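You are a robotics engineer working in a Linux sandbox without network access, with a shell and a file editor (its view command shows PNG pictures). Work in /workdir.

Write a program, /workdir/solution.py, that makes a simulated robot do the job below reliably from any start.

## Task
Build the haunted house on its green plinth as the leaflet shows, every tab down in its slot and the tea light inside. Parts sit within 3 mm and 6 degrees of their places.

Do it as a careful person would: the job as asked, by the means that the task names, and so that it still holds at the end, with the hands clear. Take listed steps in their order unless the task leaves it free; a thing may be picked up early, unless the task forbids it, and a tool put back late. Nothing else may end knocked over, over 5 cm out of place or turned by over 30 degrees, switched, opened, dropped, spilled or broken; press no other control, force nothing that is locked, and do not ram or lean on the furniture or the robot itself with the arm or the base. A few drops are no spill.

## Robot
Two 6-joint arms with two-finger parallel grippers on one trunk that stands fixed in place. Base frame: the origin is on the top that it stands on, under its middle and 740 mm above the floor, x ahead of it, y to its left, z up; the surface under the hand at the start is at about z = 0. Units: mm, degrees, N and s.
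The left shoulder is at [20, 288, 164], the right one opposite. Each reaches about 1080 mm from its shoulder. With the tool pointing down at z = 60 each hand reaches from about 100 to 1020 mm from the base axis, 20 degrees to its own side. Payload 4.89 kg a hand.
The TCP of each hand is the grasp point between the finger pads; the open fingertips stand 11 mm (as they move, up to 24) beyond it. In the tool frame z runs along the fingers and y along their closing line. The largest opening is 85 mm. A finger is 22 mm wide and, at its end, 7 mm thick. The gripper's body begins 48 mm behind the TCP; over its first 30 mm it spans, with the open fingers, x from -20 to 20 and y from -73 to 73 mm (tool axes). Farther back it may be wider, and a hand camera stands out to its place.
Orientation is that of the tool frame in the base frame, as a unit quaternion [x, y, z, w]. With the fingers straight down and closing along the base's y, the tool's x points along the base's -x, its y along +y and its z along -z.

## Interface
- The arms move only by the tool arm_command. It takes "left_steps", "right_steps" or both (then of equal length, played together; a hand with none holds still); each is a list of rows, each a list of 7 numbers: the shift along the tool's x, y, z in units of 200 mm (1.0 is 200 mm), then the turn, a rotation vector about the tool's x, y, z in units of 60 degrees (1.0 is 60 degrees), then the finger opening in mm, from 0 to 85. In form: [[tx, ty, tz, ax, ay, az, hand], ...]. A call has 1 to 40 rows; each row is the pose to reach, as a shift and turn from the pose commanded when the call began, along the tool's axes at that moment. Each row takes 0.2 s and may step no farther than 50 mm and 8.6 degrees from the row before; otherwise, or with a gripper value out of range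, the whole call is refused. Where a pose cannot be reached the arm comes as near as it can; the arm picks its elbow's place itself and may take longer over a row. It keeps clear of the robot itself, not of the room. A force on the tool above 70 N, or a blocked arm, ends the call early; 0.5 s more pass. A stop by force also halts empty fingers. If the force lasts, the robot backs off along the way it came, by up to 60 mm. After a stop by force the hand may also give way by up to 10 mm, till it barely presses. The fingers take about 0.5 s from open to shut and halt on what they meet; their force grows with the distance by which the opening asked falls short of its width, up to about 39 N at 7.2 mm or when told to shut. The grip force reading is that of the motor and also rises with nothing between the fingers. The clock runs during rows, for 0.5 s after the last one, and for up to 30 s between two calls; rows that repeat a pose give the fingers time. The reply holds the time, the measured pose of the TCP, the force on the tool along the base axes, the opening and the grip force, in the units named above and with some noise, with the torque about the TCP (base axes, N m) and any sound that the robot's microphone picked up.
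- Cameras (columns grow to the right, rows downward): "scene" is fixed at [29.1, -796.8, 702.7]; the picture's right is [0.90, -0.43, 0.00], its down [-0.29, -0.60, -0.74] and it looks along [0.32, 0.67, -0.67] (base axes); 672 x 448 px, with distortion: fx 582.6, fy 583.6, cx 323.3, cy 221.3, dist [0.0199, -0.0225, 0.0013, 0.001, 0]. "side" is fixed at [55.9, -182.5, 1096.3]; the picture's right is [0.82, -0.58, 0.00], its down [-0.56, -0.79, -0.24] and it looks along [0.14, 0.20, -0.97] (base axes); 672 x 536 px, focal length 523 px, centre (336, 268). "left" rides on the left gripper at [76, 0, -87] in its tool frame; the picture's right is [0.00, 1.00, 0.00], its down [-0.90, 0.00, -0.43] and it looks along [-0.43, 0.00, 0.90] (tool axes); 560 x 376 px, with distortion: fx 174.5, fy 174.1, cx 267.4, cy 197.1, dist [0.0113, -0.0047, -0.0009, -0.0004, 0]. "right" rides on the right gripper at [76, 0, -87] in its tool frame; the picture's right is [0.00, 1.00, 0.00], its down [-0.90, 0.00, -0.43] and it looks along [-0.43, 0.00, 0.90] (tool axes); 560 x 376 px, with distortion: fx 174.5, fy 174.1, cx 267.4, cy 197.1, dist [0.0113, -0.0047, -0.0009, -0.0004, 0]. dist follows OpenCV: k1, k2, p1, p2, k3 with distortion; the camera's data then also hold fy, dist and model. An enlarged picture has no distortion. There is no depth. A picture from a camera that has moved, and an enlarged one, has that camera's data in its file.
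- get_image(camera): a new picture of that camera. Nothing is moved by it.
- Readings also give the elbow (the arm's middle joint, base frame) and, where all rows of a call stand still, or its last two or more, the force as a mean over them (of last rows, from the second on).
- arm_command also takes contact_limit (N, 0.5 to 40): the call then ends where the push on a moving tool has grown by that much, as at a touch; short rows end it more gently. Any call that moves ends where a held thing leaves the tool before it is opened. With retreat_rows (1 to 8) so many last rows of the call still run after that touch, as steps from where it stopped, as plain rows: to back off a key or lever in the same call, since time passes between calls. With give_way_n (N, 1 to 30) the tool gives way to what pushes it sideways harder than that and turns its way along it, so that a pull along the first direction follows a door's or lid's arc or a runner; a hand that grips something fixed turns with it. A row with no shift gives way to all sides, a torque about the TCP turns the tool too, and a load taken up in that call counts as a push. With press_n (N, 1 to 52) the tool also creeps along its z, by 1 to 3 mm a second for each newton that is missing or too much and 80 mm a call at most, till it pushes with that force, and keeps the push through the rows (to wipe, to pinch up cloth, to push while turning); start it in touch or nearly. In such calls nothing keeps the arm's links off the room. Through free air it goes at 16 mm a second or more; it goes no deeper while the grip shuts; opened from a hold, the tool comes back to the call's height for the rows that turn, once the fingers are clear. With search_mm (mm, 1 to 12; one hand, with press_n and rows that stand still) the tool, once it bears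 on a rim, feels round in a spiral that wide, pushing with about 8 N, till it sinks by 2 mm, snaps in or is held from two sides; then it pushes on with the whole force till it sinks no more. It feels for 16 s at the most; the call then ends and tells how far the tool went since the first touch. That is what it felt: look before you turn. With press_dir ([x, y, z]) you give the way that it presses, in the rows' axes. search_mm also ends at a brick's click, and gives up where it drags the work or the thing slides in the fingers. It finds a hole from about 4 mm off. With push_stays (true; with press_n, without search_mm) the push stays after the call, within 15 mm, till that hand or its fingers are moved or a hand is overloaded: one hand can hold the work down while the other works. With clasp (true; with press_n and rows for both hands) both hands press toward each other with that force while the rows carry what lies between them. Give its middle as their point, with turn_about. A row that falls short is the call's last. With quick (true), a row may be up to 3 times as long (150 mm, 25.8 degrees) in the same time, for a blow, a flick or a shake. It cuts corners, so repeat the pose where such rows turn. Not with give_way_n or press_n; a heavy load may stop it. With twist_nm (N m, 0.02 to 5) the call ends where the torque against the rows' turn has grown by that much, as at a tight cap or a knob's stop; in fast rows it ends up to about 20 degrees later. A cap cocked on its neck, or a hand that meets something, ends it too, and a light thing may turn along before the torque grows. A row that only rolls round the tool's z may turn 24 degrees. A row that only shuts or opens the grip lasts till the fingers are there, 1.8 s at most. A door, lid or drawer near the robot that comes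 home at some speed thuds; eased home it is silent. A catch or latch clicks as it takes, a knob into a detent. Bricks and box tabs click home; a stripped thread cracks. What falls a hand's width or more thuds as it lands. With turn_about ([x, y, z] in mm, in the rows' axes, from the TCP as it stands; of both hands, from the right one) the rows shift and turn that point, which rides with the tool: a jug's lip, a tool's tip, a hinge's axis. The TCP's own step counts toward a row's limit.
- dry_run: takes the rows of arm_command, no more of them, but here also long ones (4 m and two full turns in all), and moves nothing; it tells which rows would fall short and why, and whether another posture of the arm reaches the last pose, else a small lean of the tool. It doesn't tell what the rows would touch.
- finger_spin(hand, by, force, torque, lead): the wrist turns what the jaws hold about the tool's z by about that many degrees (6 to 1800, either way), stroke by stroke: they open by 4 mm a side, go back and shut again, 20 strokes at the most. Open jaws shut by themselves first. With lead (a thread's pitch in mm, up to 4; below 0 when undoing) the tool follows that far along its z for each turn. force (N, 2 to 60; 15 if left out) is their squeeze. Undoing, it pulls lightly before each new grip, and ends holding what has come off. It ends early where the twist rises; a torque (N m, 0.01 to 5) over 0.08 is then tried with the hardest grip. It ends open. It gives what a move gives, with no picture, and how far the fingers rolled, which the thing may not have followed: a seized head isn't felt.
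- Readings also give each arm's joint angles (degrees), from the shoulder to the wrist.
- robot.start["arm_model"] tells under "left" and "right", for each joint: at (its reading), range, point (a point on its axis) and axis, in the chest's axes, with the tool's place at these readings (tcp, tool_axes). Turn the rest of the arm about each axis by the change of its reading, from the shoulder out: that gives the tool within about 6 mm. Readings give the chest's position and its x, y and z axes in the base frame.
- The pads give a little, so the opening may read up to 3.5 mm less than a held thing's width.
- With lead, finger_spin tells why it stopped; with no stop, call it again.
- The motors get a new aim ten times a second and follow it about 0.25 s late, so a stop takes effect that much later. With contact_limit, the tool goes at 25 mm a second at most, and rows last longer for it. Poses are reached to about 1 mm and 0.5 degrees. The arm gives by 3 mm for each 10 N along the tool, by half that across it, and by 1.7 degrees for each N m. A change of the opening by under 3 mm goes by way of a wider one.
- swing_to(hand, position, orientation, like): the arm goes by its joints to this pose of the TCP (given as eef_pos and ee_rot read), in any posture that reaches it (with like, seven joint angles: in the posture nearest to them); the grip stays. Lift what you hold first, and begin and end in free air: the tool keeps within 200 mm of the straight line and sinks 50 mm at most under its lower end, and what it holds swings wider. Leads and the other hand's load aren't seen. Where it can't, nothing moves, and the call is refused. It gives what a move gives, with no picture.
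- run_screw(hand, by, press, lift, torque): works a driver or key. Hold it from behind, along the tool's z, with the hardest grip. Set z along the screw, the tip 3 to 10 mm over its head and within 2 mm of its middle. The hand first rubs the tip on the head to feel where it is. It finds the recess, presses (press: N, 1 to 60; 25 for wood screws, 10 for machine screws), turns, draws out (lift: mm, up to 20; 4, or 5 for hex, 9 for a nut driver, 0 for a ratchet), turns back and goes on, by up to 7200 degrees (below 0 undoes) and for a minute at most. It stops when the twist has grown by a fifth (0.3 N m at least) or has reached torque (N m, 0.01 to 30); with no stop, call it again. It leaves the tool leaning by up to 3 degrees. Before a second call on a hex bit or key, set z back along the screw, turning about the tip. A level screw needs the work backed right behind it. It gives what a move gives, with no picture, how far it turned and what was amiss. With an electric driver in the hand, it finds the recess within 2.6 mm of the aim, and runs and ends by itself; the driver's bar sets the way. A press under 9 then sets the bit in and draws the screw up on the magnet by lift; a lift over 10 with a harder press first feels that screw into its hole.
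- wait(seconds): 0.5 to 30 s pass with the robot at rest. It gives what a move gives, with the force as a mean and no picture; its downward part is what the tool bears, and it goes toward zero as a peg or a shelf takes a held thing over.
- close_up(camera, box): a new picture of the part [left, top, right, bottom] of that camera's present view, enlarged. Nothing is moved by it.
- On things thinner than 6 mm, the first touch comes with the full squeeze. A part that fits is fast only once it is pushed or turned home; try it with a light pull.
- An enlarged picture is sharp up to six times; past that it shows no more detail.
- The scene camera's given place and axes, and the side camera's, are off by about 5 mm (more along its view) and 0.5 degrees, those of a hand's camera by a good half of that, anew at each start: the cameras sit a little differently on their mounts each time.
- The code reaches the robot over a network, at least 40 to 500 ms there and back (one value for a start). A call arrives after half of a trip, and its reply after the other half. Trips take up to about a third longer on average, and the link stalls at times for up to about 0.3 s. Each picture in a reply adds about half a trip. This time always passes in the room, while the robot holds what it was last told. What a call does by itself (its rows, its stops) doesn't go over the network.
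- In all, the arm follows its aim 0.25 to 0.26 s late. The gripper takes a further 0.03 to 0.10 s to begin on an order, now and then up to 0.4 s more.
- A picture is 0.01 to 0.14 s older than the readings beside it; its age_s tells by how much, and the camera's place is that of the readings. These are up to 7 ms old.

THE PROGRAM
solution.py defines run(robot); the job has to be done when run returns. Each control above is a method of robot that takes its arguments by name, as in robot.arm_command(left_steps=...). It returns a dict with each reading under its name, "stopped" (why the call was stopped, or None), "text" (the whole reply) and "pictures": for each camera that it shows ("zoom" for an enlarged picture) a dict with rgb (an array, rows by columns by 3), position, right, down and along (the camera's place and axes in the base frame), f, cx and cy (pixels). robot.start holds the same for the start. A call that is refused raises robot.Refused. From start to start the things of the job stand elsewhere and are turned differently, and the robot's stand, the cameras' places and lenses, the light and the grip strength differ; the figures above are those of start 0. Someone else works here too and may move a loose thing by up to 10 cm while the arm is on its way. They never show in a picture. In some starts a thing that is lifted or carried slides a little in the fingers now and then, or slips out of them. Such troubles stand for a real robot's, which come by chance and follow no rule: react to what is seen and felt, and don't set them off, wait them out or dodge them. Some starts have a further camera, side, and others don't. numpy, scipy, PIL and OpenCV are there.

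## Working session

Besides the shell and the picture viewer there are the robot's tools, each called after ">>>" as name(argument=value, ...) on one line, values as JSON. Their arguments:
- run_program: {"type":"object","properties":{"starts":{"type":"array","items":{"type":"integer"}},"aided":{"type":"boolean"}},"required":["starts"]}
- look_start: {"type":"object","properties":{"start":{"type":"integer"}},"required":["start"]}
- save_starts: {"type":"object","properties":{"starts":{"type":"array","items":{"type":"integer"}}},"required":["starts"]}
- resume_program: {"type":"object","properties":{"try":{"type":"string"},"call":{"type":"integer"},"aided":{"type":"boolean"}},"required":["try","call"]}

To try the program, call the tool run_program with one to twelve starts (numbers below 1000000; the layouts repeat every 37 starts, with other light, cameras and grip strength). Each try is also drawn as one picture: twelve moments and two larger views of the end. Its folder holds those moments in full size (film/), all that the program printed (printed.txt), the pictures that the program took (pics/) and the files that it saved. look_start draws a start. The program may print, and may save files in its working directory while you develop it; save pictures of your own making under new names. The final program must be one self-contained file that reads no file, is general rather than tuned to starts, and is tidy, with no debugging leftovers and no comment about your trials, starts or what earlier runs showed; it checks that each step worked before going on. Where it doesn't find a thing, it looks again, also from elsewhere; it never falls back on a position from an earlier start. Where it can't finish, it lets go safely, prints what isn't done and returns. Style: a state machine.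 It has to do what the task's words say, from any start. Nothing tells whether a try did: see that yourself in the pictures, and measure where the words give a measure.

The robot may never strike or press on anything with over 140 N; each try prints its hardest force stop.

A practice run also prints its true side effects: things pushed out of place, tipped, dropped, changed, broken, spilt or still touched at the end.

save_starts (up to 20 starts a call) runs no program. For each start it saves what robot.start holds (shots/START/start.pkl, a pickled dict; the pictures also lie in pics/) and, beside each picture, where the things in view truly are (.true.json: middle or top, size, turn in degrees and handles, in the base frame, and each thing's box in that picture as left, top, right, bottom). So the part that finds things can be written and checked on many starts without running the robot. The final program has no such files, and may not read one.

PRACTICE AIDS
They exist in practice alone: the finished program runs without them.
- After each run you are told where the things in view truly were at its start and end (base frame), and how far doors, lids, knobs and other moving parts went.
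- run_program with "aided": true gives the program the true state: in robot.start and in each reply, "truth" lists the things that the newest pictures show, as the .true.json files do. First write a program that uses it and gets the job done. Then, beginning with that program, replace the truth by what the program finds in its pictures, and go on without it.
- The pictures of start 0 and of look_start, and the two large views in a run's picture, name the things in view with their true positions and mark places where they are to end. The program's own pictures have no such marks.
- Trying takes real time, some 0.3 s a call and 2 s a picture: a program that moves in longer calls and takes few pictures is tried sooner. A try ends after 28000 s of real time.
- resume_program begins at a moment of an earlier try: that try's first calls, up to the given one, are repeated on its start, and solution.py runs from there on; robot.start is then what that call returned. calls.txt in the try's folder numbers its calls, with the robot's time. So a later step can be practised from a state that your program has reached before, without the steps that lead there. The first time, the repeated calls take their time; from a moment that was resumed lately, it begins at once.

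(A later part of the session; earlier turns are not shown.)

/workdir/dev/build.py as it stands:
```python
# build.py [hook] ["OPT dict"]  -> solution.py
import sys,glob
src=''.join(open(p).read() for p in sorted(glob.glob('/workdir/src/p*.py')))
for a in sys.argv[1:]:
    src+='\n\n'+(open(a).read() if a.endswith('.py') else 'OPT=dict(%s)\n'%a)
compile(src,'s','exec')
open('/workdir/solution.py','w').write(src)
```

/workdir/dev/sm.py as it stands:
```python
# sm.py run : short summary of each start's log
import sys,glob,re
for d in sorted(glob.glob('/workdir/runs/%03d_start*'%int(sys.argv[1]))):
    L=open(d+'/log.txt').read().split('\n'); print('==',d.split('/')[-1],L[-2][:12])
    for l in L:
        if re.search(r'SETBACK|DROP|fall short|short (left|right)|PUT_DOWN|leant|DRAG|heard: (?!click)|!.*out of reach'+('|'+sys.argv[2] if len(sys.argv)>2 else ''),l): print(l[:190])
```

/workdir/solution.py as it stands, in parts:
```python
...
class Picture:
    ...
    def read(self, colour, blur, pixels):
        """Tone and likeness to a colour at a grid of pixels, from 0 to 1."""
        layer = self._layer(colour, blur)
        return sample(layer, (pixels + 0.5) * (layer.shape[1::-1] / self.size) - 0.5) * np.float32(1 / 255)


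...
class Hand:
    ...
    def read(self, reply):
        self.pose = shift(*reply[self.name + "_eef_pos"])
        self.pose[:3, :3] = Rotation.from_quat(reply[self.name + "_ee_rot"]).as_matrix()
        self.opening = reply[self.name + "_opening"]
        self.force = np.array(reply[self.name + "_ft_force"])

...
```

```bash
cd /workdir; python3 dev/sm.py 35; grep -h "dry_run\|hardest" runs/035*/log.txt | cut -c1-160 | head; for s in 83 108 20 35; do echo == $s; grep -B7 "SETBACK it slipped" runs/035_start$s/log.txt | grep -E "picking|shut|SETBACK|heard|!" | cut -c1-190; done; grep -rl "house plinth" runs/035_start35 | head
```

```text
== 035_start108  1154 c435 S
  210 c60   SETBACK it slipped out of the fingers
== 035_start11   944 c400 S
== 035_start130   964 c399 S
== 035_start15   957 c424 S
== 035_start20  1059 c452 S
  275 c113       short left [ 2.87 -3.06  5.78  0.13 -0.13  0.02] [162.2 241.5 152.6] [ 0.3 -0.4 -0.5]
  871 c381   SETBACK it slipped out of the fingers
== 035_start28  1038 c394 S
== 035_start35  1302 c453 S
  195 c51       ! dry_run {} None left hand would fall short: row 1, 2 (row 1: the arm would meet the robot's body; short by 7.0 mm and 0.0 degrees; another posture of the arm reaches the la
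  971 c345   SETBACK it slipped out of the fingers
== 035_start83  1492 c602 S
  313 c125   SETBACK it slipped out of the fingers
  831 c336   SETBACK it slipped out of the fingers
 1223 c504   SETBACK it slipped out of the fingers
 1224 c505       short right [-17.79   0.85  68.58  -0.23   0.06   0.29] [ 235.1 -346.7  129.5] [0.6 1.  0.4]
  195 c51       ! dry_run {} None left hand would fall short: row 1, 2 (row 1: the arm would meet the robot's body; short by 7.0 mm and 0.0 degrees; another pos
== 83
  284 c112   picking right direct cost 1.1 w5 o23 d34 tcp [-0.   0.  57.9] along [ 0.  0. -1.] at [224. 327.  74.] lean 0 1.6s
  304 c122      shut right 4.8 F [-0.4 -1.1  0.1] [0.5 0.3 0.9]
  313 c125       ! arm_command {} stopped in row 16 (right hand): the held thing left the tool; the commanded pose is now the measured one 
  313 c125   SETBACK it slipped out of the fingers
  795 c322   picking right direct cost 0.5 w5 o23 d34 tcp [-0.   0.  52.9] along [ 0.  0. -1.] at [ 310. -348.   68.] lean 0 1.7s
  815 c333      shut right 4.8 F [ 0.4 -0.1 -0.2] [-0.6  0.1  0. ]
  831 c336       ! arm_command {} stopped in row 16 (right hand): the held thing left the tool; the commanded pose is now the measured one 
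  831 c336   SETBACK it slipped out of the fingers
 1198 c492   picking right direct cost 2.4 w5 o23 d14 tcp [-3.2  0.  54.9] along [ 0.26  0.   -0.97] at [ 236. -347.   71.] lean 15 3.1s
 1220 c503      shut right 4.8 F [ 0.8  0.5 -0.8] [-0.1  0.1  0.2]
 1223 c504   SETBACK it slipped out of the fingers
== 108
  168 c47   picking right direct cost 8.1 w7 o25 d8 tcp [-0.8  0.  48.5] along [-0.26  0.   -0.97] at [180. 383.  50.] lean 16 12.4s
  208 c59      shut right 7.6 F [0.2 0.7 0.8] [-0.6  0.1 -0.8]
  210 c60       ! arm_command {} stopped in row 5 (right hand): the held thing left the tool; the commanded pose is now the measured one 
  210 c60   SETBACK it slipped out of the fingers
== 20
  843 c368   picking right direct cost 2.4 w5 o23 d14 tcp [ 3.2  0.  54.9] along [-0.26  0.   -0.97] at [ 236. -347.   71.] lean 15 2.8s
  859 c378      shut right 5.4 F [-0.7 -0.3  0.5] [-0.3  0.4  0.1]
  871 c381       ! arm_command {} stopped in row 24 (right hand): the held thing left the tool; the commanded pose is now the measured one 
  871 c381   SETBACK it slipped out of the fingers
== 35
  927 c331   picking left direct cost 2.8 w60 o78 d26 tcp [-0.  -0.  27.6] along [ 0.  0. -1.] at [ 236. -268.   43.] lean 0 3.6s
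  963 c343      shut left 59.9 F [-0.4  0.4  0. ] [0.6 0.1 0.4]
  971 c345       ! arm_command {} stopped in row 16 (left hand): the held thing left the tool; the commanded pose is now the measured one 
  971 c345   SETBACK it slipped out of the fingers
```

```bash
cd /workdir && python3 dev/build.py && wc -l solution.py && grep -n "OPT\|hook\|open(" solution.py | head; awk 'length>120' solution.py | wc -l; grep -n "print(" solution.py; python3 -c "import ast;ast.parse(open('solution.py').read())"; md5sum solution.py; sed -n 1,60p solution.py
```

```text
2100 solution.py
0
2095:        print(f"Not done: {', '.join(missing)} ({self.trouble})." if missing else "The haunted house is built.")
048cb743d08a45dae573e8cf3e4f3211  solution.py
"""Builds the haunted house on its plinth, in the order of the leaflet.

The hand cameras find the kit by matching its shapes and calibrate themselves on the plinth. Each part is then
taken through a state machine: locate, pick, hand over if need be, carry, measure in the hand, seat, release and check.
After any setback the table is looked over anew and the step is taken up from where things then are.

Poses are 4 x 4 matrices in the base frame; lengths are in mm and angles in degrees.
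"""
import copy
import functools
import itertools
from collections import Counter
from contextlib import suppress
from dataclasses import dataclass, field, replace
from enum import Enum, auto

import cv2
import numpy as np
from scipy.ndimage import gaussian_filter1d, uniform_filter
from scipy.optimize import least_squares
from scipy.spatial.distance import cdist
from scipy.spatial.transform import Rotation


# ----------------------------------------------------------------------------------------------------------------------
# Geometry
# ----------------------------------------------------------------------------------------------------------------------

UP = np.array([0.0, 0.0, 1.0])


def shift(x=0.0, y=0.0, z=0.0):
    pose = np.eye(4)
    pose[:3, 3] = x, y, z
    return pose


def turn(x=0.0, y=0.0, z=0.0):
    """The rotation with this rotation vector."""
    pose = np.eye(4)
    pose[:3, :3] = Rotation.from_rotvec([x, y, z], degrees=True).as_matrix()
    return pose


def twist(six):
    return shift(*six[:3]) @ turn(*six[3:])


def untwist(pose):
    return np.r_[pose[:3, 3], Rotation.from_matrix(pose[:3, :3]).as_rotvec(degrees=True)]


def inverse(pose):
    return np.linalg.inv(pose)


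def apply(pose, points):
    return np.asarray(points, float) @ pose[:3, :3].T + pose[:3, 3]
```

>>> run_program(starts=[223,300,412,530,643,756])

```text
start 223: the program ran to its end; ended at 1584 s after 607 calls; force stops 0; side effects: none; picture: runs/036_start223/film.png
truly, at the start (base frame, mm): house plinth middle [325.0, 10.0, 15.0], turned -1.0 degrees; back gable middle [296.0, 394.0, 67.0], turned -85.0 degrees; side wall middle [223.0, 387.0, 44.0], turned -85.0 degrees; door gable middle [308.0, 274.0, 67.0], turned -85.0 degrees; bare tree middle [308.0, -316.0, 54.0], turned -91.0 degrees; ghost figure middle [307.0, -399.0, 41.0], turned -91.0 degrees; gravestone middle [233.0, -400.0, 32.0], turned -91.0 degrees; picket fence middle [234.0, -318.0, 27.0], turned -91.0 degrees; side wall middle [234.0, 267.0, 44.0], turned -85.0 degrees; battery tea light middle [156.0, 117.0, 18.0], turned 177.0 degrees; house roof middle [307.0, -196.0, 48.0], turned 166.0 degrees; haunted house leaflet middle [601.0, -35.0, 133.0], turned -96.0 degrees; purple t-shirt middle [482.0, -405.0, 36.0], its own corners (two of the hem, then the upper outer ends) [[483.0, -325.0, 2.0], [493.0, -397.0, 2.0], [390.0, -452.0, 1.0], [565.0, -350.0, 1.0]], the middle of its top edge [469.0, -487.0, 5.0], 19% lying open; figure holder middle [272.0, -280.0, 8.0], turned -91.0 degrees; orange t-shirt middle [478.0, 425.0, 36.0], its own corners (two of the hem, then the upper outer ends) [[477.0, 346.0, 2.0], [467.0, 418.0, 2.0], [570.0, 472.0, 1.0], [395.0, 370.0, 1.0]], the middle of its top edge [491.0, 507.0, 5.0], 20% lying open
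truly, at the end (base frame, mm): house plinth middle [326.0, 10.0, 15.0], turned -1.0 degrees; back gable middle [305.0, 72.0, 75.0], turned 179.0 degrees; side wall middle [347.0, 34.0, 52.0], turned -91.0 degrees; door gable middle [303.0, -2.0, 75.0], turned -1.0 degrees; bare tree middle [399.0, 53.0, 62.0], turned -1.0 degrees; ghost figure middle [393.0, -3.0, 49.0], turned 179.0 degrees; gravestone middle [359.0, -51.0, 40.0], turned 178.0 degrees; picket fence middle [266.0, -48.0, 35.0], turned 178.0 degrees; side wall middle [262.0, 36.0, 52.0], turned -91.0 degrees; battery tea light middle [305.0, 35.0, 42.0], turned -180.0 degrees; house roof middle [304.0, 36.0, 123.0], turned 179.0 degrees; purple t-shirt middle [482.0, -405.0, 36.0], its own corners (two of the hem, then the upper outer ends) [[483.0, -325.0, 2.0], [493.0, -397.0, 2.0], [390.0, -452.0, 1.0], [565.0, -350.0, 1.0]], the middle of its top edge [469.0, -487.0, 5.0], 19% lying open; orange t-shirt middle [478.0, 425.0, 36.0], its own corners (two of the hem, then the upper outer ends) [[477.0, 346.0, 2.0], [467.0, 418.0, 2.0], [570.0, 472.0, 1.0], [395.0, 370.0, 1.0]], the middle of its top edge [491.0, 507.0, 5.0], 20% lying open; figure holder middle [272.0, -280.0, 8.0], turned -91.0 degrees; wall holder middle [269.0, 290.0, 8.0], turned -84.0 degrees; haunted house leaflet middle [601.0, -35.0, 133.0], turned -96.0 degrees
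The haunted house is built.

start 300: the program ran to its end; ended at 946 s after 388 calls; force stops 0; side effects: none; picture: runs/036_start300/film.png
truly, at the start (base frame, mm): house plinth middle [279.0, -32.0, 15.0], turned -97.0 degrees; back gable middle [310.0, 350.0, 67.0], turned -90.0 degrees; side wall middle [236.0, 350.0, 44.0], turned -90.0 degrees; door gable middle [310.0, 230.0, 67.0], turned -90.0 degrees; bare tree middle [310.0, -366.0, 54.0], turned -92.0 degrees; ghost figure middle [307.0, -449.0, 41.0], turned -92.0 degrees; gravestone middle [233.0, -448.0, 32.0], turned -92.0 degrees; picket fence middle [236.0, -366.0, 27.0], turned -92.0 degrees; side wall middle [236.0, 230.0, 44.0], turned -90.0 degrees; battery tea light middle [371.0, 222.0, 18.0], turned -34.0 degrees; house roof middle [404.0, -259.0, 48.0], turned 166.0 degrees; purple t-shirt middle [482.0, -455.0, 36.0], its own corners (two of the hem, then the upper outer ends) [[483.0, -375.0, 2.0], [493.0, -447.0, 2.0], [390.0, -502.0, 1.0], [565.0, -400.0, 1.0]], the middle of its top edge [469.0, -537.0, 5.0], 19% lying open; haunted house leaflet middle [619.0, -49.0, 133.0], turned -92.0 degrees; figure holder middle [275.0, -330.0, 8.0], turned -92.0 degrees; orange t-shirt middle [478.0, 375.0, 36.0], its own corners (two of the hem, then the upper outer ends) [[477.0, 296.0, 2.0], [467.0, 368.0, 2.0], [570.0, 422.0, 1.0], [395.0, 320.0, 1.0]], the middle of its top edge [491.0, 457.0, 5.0], 20% lying open
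truly, at the end (base frame, mm): house plinth middle [279.0, -32.0, 15.0], turned -97.0 degrees; back gable middle [342.0, -18.0, 75.0], turned 83.0 degrees; side wall middle [300.0, -56.0, 52.0], turned 173.0 degrees; door gable middle [268.0, -9.0, 75.0], turned -97.0 degrees; bare tree middle [315.0, -110.0, 62.0], turned 83.0 degrees; ghost figure middle [259.0, -99.0, 49.0], turned 83.0 degrees; gravestone middle [215.0, -60.0, 40.0], turned 83.0 degrees; picket fence middle [226.0, 33.0, 35.0], turned 84.0 degrees; side wall middle [310.0, 29.0, 52.0], turned -7.0 degrees; battery tea light middle [305.0, -13.0, 42.0], turned -107.0 degrees; house roof middle [305.0, -13.0, 123.0], turned 83.0 degrees; orange t-shirt middle [478.0, 375.0, 36.0], its own corners (two of the hem, then the upper outer ends) [[477.0, 296.0, 2.0], [467.0, 368.0, 2.0], [570.0, 422.0, 1.0], [395.0, 320.0, 1.0]], the middle of its top edge [491.0, 457.0, 5.0], 20% lying open; figure holder middle [275.0, -330.0, 8.0], turned -92.0 degrees; purple t-shirt middle [482.0, -455.0, 36.0], its own corners (two of the hem, then the upper outer ends) [[483.0, -375.0, 2.0], [493.0, -447.0, 2.0], [390.0, -502.0, 1.0], [565.0, -400.0, 1.0]], the middle of its top edge [469.0, -537.0, 5.0], 19% lying open; wall holder middle [271.0, 250.0, 8.0], turned -90.0 degrees; haunted house leaflet middle [619.0, -49.0, 133.0], turned -92.0 degrees
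The haunted house is built.

start 412: the program ran to its end; ended at 965 s after 393 calls; force stops 0; side effects: none; picture: runs/036_start412/film.png
truly, at the start (base frame, mm): house plinth middle [359.0, 1.0, 15.0], turned 172.0 degrees; back gable middle [310.0, 400.0, 67.0], turned -90.0 degrees; side wall middle [236.0, 400.0, 44.0], turned -90.0 degrees; door gable middle [310.0, 280.0, 67.0], turned -90.0 degrees; bare tree middle [310.0, -315.0, 54.0], turned -90.0 degrees; ghost figure middle [310.0, -398.0, 41.0], turned -90.0 degrees; gravestone middle [236.0, -400.0, 32.0], turned -90.0 degrees; picket fence middle [236.0, -318.0, 27.0], turned -90.0 degrees; side wall middle [236.0, 280.0, 44.0], turned -90.0 degrees; battery tea light middle [178.0, 146.0, 18.0], turned 24.0 degrees; house roof middle [334.0, -182.0, 48.0], turned 2.0 degrees; purple t-shirt middle [482.0, -405.0, 36.0], its own corners (two of the hem, then the upper outer ends) [[482.0, -325.0, 2.0], [493.0, -398.0, 2.0], [390.0, -452.0, 1.0], [565.0, -350.0, 1.0]], the middle of its top edge [469.0, -487.0, 5.0], 19% lying open; haunted house leaflet middle [597.0, -7.0, 133.0], turned -90.0 degrees; orange t-shirt middle [478.0, 425.0, 36.0], its own corners (two of the hem, then the upper outer ends) [[478.0, 345.0, 2.0], [467.0, 418.0, 2.0], [570.0, 472.0, 1.0], [395.0, 370.0, 1.0]], the middle of its top edge [491.0, 507.0, 5.0], 20% lying open; figure holder middle [273.0, -280.0, 8.0], turned -90.0 degrees; wall holder middle [273.0, 300.0, 8.0], turned -90.0 degrees
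truly, at the end (base frame, mm): house plinth middle [359.0, 1.0, 15.0], turned 172.0 degrees; back gable middle [373.0, -63.0, 75.0], turned 172.0 degrees; side wall middle [336.0, -19.0, 52.0], turned -98.0 degrees; door gable middle [383.0, 12.0, 75.0], turned -8.0 degrees; bare tree middle [281.0, -33.0, 62.0], turned -8.0 degrees; ghost figure middle [294.0, 23.0, 49.0], turned -8.0 degrees; gravestone middle [333.0, 66.0, 40.0], turned -8.0 degrees; picket fence middle [425.0, 53.0, 35.0], turned -8.0 degrees; side wall middle [420.0, -31.0, 52.0], turned -98.0 degrees; battery tea light middle [378.0, -26.0, 42.0], turned 13.0 degrees; house roof middle [378.0, -25.0, 123.0], turned -8.0 degrees; purple t-shirt middle [482.0, -405.0, 36.0], its own corners (two of the hem, then the upper outer ends) [[482.0, -325.0, 2.0], [493.0, -398.0, 2.0], [390.0, -452.0, 1.0], [565.0, -350.0, 1.0]], the middle of its top edge [469.0, -487.0, 5.0], 19% lying open; orange t-shirt middle [478.0, 425.0, 36.0], its own corners (two of the hem, then the upper outer ends) [[478.0, 345.0, 2.0], [467.0, 418.0, 2.0], [570.0, 472.0, 1.0], [395.0, 370.0, 1.0]], the middle of its top edge [491.0, 507.0, 5.0], 20% lying open; wall holder middle [273.0, 300.0, 8.0], turned -90.0 degrees; figure holder middle [272.0, -280.0, 8.0], turned -90.0 degrees; haunted house leaflet middle [597.0, -7.0, 133.0], turned -90.0 degrees
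The haunted house is built.

start 530: the program ran to its end; ended at 1064 s after 454 calls; force stops 0; side effects: none; picture: runs/036_start530/film.png
truly, at the start (base frame, mm): house plinth middle [274.0, 13.0, 15.0], turned 8.0 degrees; back gable middle [310.0, 400.0, 67.0], turned -90.0 degrees; side wall middle [236.0, 400.0, 44.0], turned -90.0 degrees; door gable middle [310.0, 280.0, 67.0], turned -90.0 degrees; bare tree middle [314.0, -305.0, 54.0], turned -91.0 degrees; ghost figure middle [313.0, -388.0, 41.0], turned -91.0 degrees; gravestone middle [239.0, -389.0, 32.0], turned -91.0 degrees; picket fence middle [240.0, -307.0, 27.0], turned -91.0 degrees; side wall middle [236.0, 280.0, 44.0], turned -90.0 degrees; battery tea light middle [397.0, 236.0, 18.0], turned -7.0 degrees; house roof middle [141.0, -242.0, 40.0], turned -85.0 degrees; haunted house leaflet middle [611.0, -34.0, 133.0], turned -85.0 degrees; purple t-shirt middle [482.0, -405.0, 36.0], its own corners (two of the hem, then the upper outer ends) [[483.0, -325.0, 2.0], [493.0, -397.0, 2.0], [390.0, -452.0, 1.0], [565.0, -350.0, 1.0]], the middle of its top edge [469.0, -487.0, 5.0], 19% lying open; figure holder middle [277.0, -269.0, 8.0], turned -91.0 degrees; orange t-shirt middle [478.0, 425.0, 36.0], its own corners (two of the hem, then the upper outer ends) [[477.0, 346.0, 2.0], [467.0, 418.0, 2.0], [570.0, 472.0, 1.0], [395.0, 370.0, 1.0]], the middle of its top edge [491.0, 507.0, 5.0], 20% lying open
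truly, at the end (base frame, mm): house plinth middle [274.0, 13.0, 15.0], turned 8.0 degrees; back gable middle [244.0, 71.0, 75.0], turned -172.0 degrees; side wall middle [291.0, 40.0, 52.0], turned -83.0 degrees; door gable middle [254.0, -4.0, 75.0], turned 8.0 degrees; bare tree middle [341.0, 68.0, 62.0], turned 8.0 degrees; ghost figure middle [343.0, 11.0, 49.0], turned -172.0 degrees; gravestone middle [317.0, -42.0, 40.0], turned -173.0 degrees; picket fence middle [225.0, -54.0, 35.0], turned -173.0 degrees; side wall middle [207.0, 28.0, 52.0], turned -82.0 degrees; battery tea light middle [249.0, 33.0, 42.0], turned -76.0 degrees; house roof middle [249.0, 34.0, 123.0], turned -172.0 degrees; purple t-shirt middle [482.0, -405.0, 36.0], its own corners (two of the hem, then the upper outer ends) [[483.0, -325.0, 2.0], [493.0, -397.0, 2.0], [390.0, -452.0, 1.0], [565.0, -350.0, 1.0]], the middle of its top edge [469.0, -487.0, 5.0], 19% lying open; orange t-shirt middle [478.0, 425.0, 36.0], its own corners (two of the hem, then the upper outer ends) [[477.0, 346.0, 2.0], [467.0, 418.0, 2.0], [570.0, 472.0, 1.0], [395.0, 370.0, 1.0]], the middle of its top edge [491.0, 507.0, 5.0], 20% lying open; figure holder middle [276.0, -270.0, 8.0], turned -91.0 degrees; wall holder middle [274.0, 300.0, 8.0], turned -90.0 degrees; haunted house leaflet middle [611.0, -34.0, 133.0], turned -85.0 degrees
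The haunted house is built.

start 643: the program ran to its end; ended at 1133 s after 485 calls; force stops 0; side effects: none; picture: runs/036_start643/film.png
truly, at the start (base frame, mm): house plinth middle [374.0, 28.0, 15.0], turned 1.0 degrees; back gable middle [313.0, 398.0, 67.0], turned -92.0 degrees; side wall middle [239.0, 400.0, 44.0], turned -92.0 degrees; door gable middle [309.0, 278.0, 67.0], turned -92.0 degrees; bare tree middle [306.0, -305.0, 54.0], turned -91.0 degrees; ghost figure middle [305.0, -388.0, 41.0], turned -91.0 degrees; gravestone middle [231.0, -390.0, 32.0], turned -91.0 degrees; picket fence middle [232.0, -308.0, 27.0], turned -91.0 degrees; side wall middle [235.0, 280.0, 44.0], turned -92.0 degrees; battery tea light middle [148.0, 21.0, 18.0], turned -113.0 degrees; house roof middle [340.0, -175.0, 48.0], turned 134.0 degrees; haunted house leaflet middle [619.0, 51.0, 133.0], turned -90.0 degrees; orange t-shirt middle [478.0, 425.0, 36.0], its own corners (two of the hem, then the upper outer ends) [[477.0, 346.0, 2.0], [467.0, 418.0, 2.0], [570.0, 472.0, 1.0], [395.0, 370.0, 1.0]], the middle of its top edge [491.0, 507.0, 5.0], 20% lying open; purple t-shirt middle [482.0, -405.0, 36.0], its own corners (two of the hem, then the upper outer ends) [[483.0, -325.0, 2.0], [493.0, -397.0, 2.0], [390.0, -452.0, 1.0], [565.0, -350.0, 1.0]], the middle of its top edge [469.0, -487.0, 5.0], 19% lying open; wall holder middle [273.0, 299.0, 8.0], turned -92.0 degrees
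truly, at the end (base frame, mm): house plinth middle [374.0, 28.0, 15.0], turned 1.0 degrees; back gable middle [352.0, 90.0, 75.0], turned -179.0 degrees; side wall middle [394.0, 53.0, 52.0], turned -89.0 degrees; door gable middle [352.0, 14.0, 75.0], turned -179.0 degrees; bare tree middle [447.0, 74.0, 62.0], turned 0.0 degrees; ghost figure middle [442.0, 17.0, 49.0], turned -179.0 degrees; gravestone middle [410.0, -31.0, 40.0], turned 180.0 degrees; picket fence middle [317.0, -32.0, 35.0], turned 1.0 degrees; side wall middle [310.0, 52.0, 52.0], turned -90.0 degrees; battery tea light middle [352.0, 52.0, 42.0], turned -92.0 degrees; house roof middle [352.0, 52.0, 123.0], turned -180.0 degrees; purple t-shirt middle [482.0, -405.0, 36.0], its own corners (two of the hem, then the upper outer ends) [[483.0, -325.0, 2.0], [493.0, -397.0, 2.0], [390.0, -452.0, 1.0], [565.0, -350.0, 1.0]], the middle of its top edge [469.0, -487.0, 5.0], 19% lying open; orange t-shirt middle [478.0, 425.0, 36.0], its own corners (two of the hem, then the upper outer ends) [[477.0, 346.0, 2.0], [467.0, 418.0, 2.0], [570.0, 472.0, 1.0], [395.0, 370.0, 1.0]], the middle of its top edge [491.0, 507.0, 5.0], 20% lying open; wall holder middle [274.0, 299.0, 8.0], turned -92.0 degrees; figure holder middle [268.0, -270.0, 8.0], turned -91.0 degrees; haunted house leaflet middle [619.0, 51.0, 133.0], turned -90.0 degrees
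The haunted house is built.

start 756: the program ran to its end; ended at 949 s after 400 calls; force stops 0; side effects: none; picture: runs/036_start756/film.png
truly, at the start (base frame, mm): house plinth middle [398.0, 5.0, 15.0], turned -2.0 degrees; back gable middle [304.0, 395.0, 67.0], turned -90.0 degrees; side wall middle [230.0, 394.0, 44.0], turned -90.0 degrees; door gable middle [306.0, 275.0, 67.0], turned -90.0 degrees; bare tree middle [310.0, -315.0, 54.0], turned -90.0 degrees; ghost figure middle [310.0, -398.0, 41.0], turned -90.0 degrees; gravestone middle [236.0, -400.0, 32.0], turned -90.0 degrees; picket fence middle [236.0, -318.0, 27.0], turned -90.0 degrees; side wall middle [232.0, 274.0, 44.0], turned -90.0 degrees; battery tea light middle [161.0, 364.0, 18.0], turned 146.0 degrees; house roof middle [201.0, 80.0, 40.0], turned -169.0 degrees; haunted house leaflet middle [620.0, -7.0, 133.0], turned -90.0 degrees; purple t-shirt middle [482.0, -405.0, 36.0], its own corners (two of the hem, then the upper outer ends) [[482.0, -325.0, 2.0], [493.0, -398.0, 2.0], [390.0, -452.0, 1.0], [565.0, -350.0, 1.0]], the middle of its top edge [469.0, -487.0, 5.0], 19% lying open; orange t-shirt middle [478.0, 425.0, 36.0], its own corners (two of the hem, then the upper outer ends) [[478.0, 345.0, 2.0], [467.0, 418.0, 2.0], [570.0, 472.0, 1.0], [395.0, 370.0, 1.0]], the middle of its top edge [491.0, 507.0, 5.0], 20% lying open; wall holder middle [268.0, 295.0, 8.0], turned -90.0 degrees; figure holder middle [273.0, -280.0, 8.0], turned -90.0 degrees
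truly, at the end (base frame, mm): house plinth middle [398.0, 5.0, 15.0], turned -2.0 degrees; back gable middle [378.0, 67.0, 75.0], turned 178.0 degrees; side wall middle [419.0, 29.0, 52.0], turned -92.0 degrees; door gable middle [375.0, -8.0, 75.0], turned -2.0 degrees; bare tree middle [472.0, 48.0, 62.0], turned -1.0 degrees; ghost figure middle [466.0, -9.0, 49.0], turned 179.0 degrees; gravestone middle [431.0, -56.0, 40.0], turned 178.0 degrees; picket fence middle [338.0, -53.0, 35.0], turned 178.0 degrees; side wall middle [334.0, 31.0, 52.0], turned -91.0 degrees; battery tea light middle [377.0, 29.0, 42.0], turned 34.0 degrees; house roof middle [376.0, 29.0, 123.0], turned 178.0 degrees; purple t-shirt middle [482.0, -405.0, 36.0], its own corners (two of the hem, then the upper outer ends) [[482.0, -325.0, 2.0], [493.0, -398.0, 2.0], [390.0, -452.0, 1.0], [565.0, -350.0, 1.0]], the middle of its top edge [469.0, -487.0, 5.0], 19% lying open; orange t-shirt middle [478.0, 425.0, 36.0], its own corners (two of the hem, then the upper outer ends) [[478.0, 345.0, 2.0], [467.0, 418.0, 2.0], [570.0, 472.0, 1.0], [395.0, 370.0, 1.0]], the middle of its top edge [491.0, 507.0, 5.0], 20% lying open; figure holder middle [272.0, -280.0, 8.0], turned -90.0 degrees; wall holder middle [268.0, 295.0, 8.0], turned -89.0 degrees
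The haunted house is built.
```

```bash
cd /workdir && cat > dev/chk.py <<'EOF'
import re,sys,numpy as np
SEAT={'back gable':[(-22,61.5,75,0)],'door gable':[(-22,-13.5,75,0)],'side wall':[(-64.5,24,52,90),(20.5,24,52,90)],
'bare tree':[(73,45,62,0)],'ghost figure':[(68,-12,49,0)],'gravestone':[(35,-60,40,0)],'picket fence':[(-58,-60,35,0)],
'battery tea light':[(-22,24,42,None)],'house roof':[(-22,24,123,0)]}
for line in sys.stdin:
    if not line.strip(): continue
    name,rest=line.split(':',1)
    it=re.findall(r'([a-z ]+?) \[([-\d., ]+)\] (-?[\d.]+)',rest)
    it=[(n.strip(),np.array(eval(p)),float(t)) for n,p,t in it]
    _,P,T=[i for i in it if i[0]=='house plinth'][0]
    c,s=np.cos(np.radians(T)),np.sin(np.radians(T))
    wd=wa=0;cnt=0
    for n,p,t in it:
        if n=='house plinth': continue
        d=p-P; q=np.array([c*d[0]+s*d[1],-s*d[0]+c*d[1],p[2]])
        e,seat=min((np.linalg.norm(q-np.array(x[:3])),x) for x in SEAT[n])
        a=0 if seat[3] is None else abs((t-T-seat[3]+90)%180-90)
        if e>wd: wd,wn=e,n
        wa=max(wa,a);cnt+=1
    print(name,cnt,'parts; worst %.1f mm (%s), %.0f deg'%(wd,wn,wa))
EOF
python3 dev/chk.py <<'EOF'
223: house plinth [326,10,15] -1; back gable [305,72,75] 179; side wall [347,34,52] -91; door gable [303,-2,75] -1; bare tree [399,53,62] -1; ghost figure [393,-3,49] 179; gravestone [359,-51,40] 178; picket fence [266,-48,35] 178; side wall [262,36,52] -91; battery tea light [305,35,42] -180; house roof [304,36,123] 179
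300: house plinth [279,-32,15] -97; back gable [342,-18,75] 83; side wall [300,-56,52] 173; door gable [268,-9,75] -97; bare tree [315,-110,62] 83; ghost figure [259,-99,49] 83; gravestone [215,-60,40] 83; picket fence [226,33,35] 84; side wall [310,29,52] -7; battery tea light [305,-13,42] -107; house roof [305,-13,123] 83
412: house plinth [359,1,15] 172; back gable [373,-63,75] 172; side wall [336,-19,52] -98; door gable [383,12,75] -8; bare tree [281,-33,62] -8; ghost figure [294,23,49] -8; gravestone [333,66,40] -8; picket fence [425,53,35] -8; side wall [420,-31,52] -98; battery tea light [378,-26,42] 13; house roof [378,-25,123] -8
530: house plinth [274,13,15] 8; back gable [244,71,75] -172; side wall [291,40,52] -83; door gable [254,-4,75] 8; bare tree [341,68,62] 8; ghost figure [343,11,49] -172; gravestone [317,-42,40] -173; picket fence [225,-54,35] -173; side wall [207,28,52] -82; battery tea light [249,33,42] -76; house roof [249,34,123] -172
643: house plinth [374,28,15] 1; back gable [352,90,75] -179; side wall [394,53,52] -89; door gable [352,14,75] -179; bare tree [447,74,62] 0; ghost figure [442,17,49] -179; gravestone [410,-31,40] 180; picket fence [317,-32,35] 1; side wall [310,52,52] -90; battery tea light [352,52,42] -92; house roof [352,52,123] -180
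756: house plinth [398,5,15] -2; back gable [378,67,75] 178; side wall [419,29,52] -92; door gable [375,-8,75] -2; bare tree [472,48,62] -1; ghost figure [466,-9,49] 179; gravestone [431,-56,40] 178; picket fence [338,-53,35] 178; side wall [334,31,52] -91; battery tea light [377,29,42] 34; house roof [376,29,123] 178
EOF
for d in runs/036_*; do echo $d; cat $d/printed.txt | tail -3; grep -ci "thud\|left the\|leaves\|slip" $d/calls.txt; done; head -5 runs/036_start223/calls.txt; ls runs/036_start223
```

```text
223 10 parts; worst 1.7 mm (house roof), 1 deg
300 10 parts; worst 1.0 mm (ghost figure), 1 deg
412 10 parts; worst 1.1 mm (side wall), 0 deg
530 10 parts; worst 1.0 mm (bare tree), 1 deg
643 10 parts; worst 1.4 mm (side wall), 1 deg
756 10 parts; worst 1.1 mm (house roof), 1 deg
runs/036_start223
The haunted house is built.
0
runs/036_start300
The haunted house is built.
0
runs/036_start412
The haunted house is built.
0
runs/036_start530
The haunted house is built.
0
runs/036_start643
The haunted house is built.
0
runs/036_start756
The haunted house is built.
0
1 3.7 s arm_command
2 5.4 s arm_command
3 5.7 s close_up
4 9.6 s arm_command
5 13.7 s arm_command
calls.txt
film
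film.png
pics
printed.txt
solution.py
```

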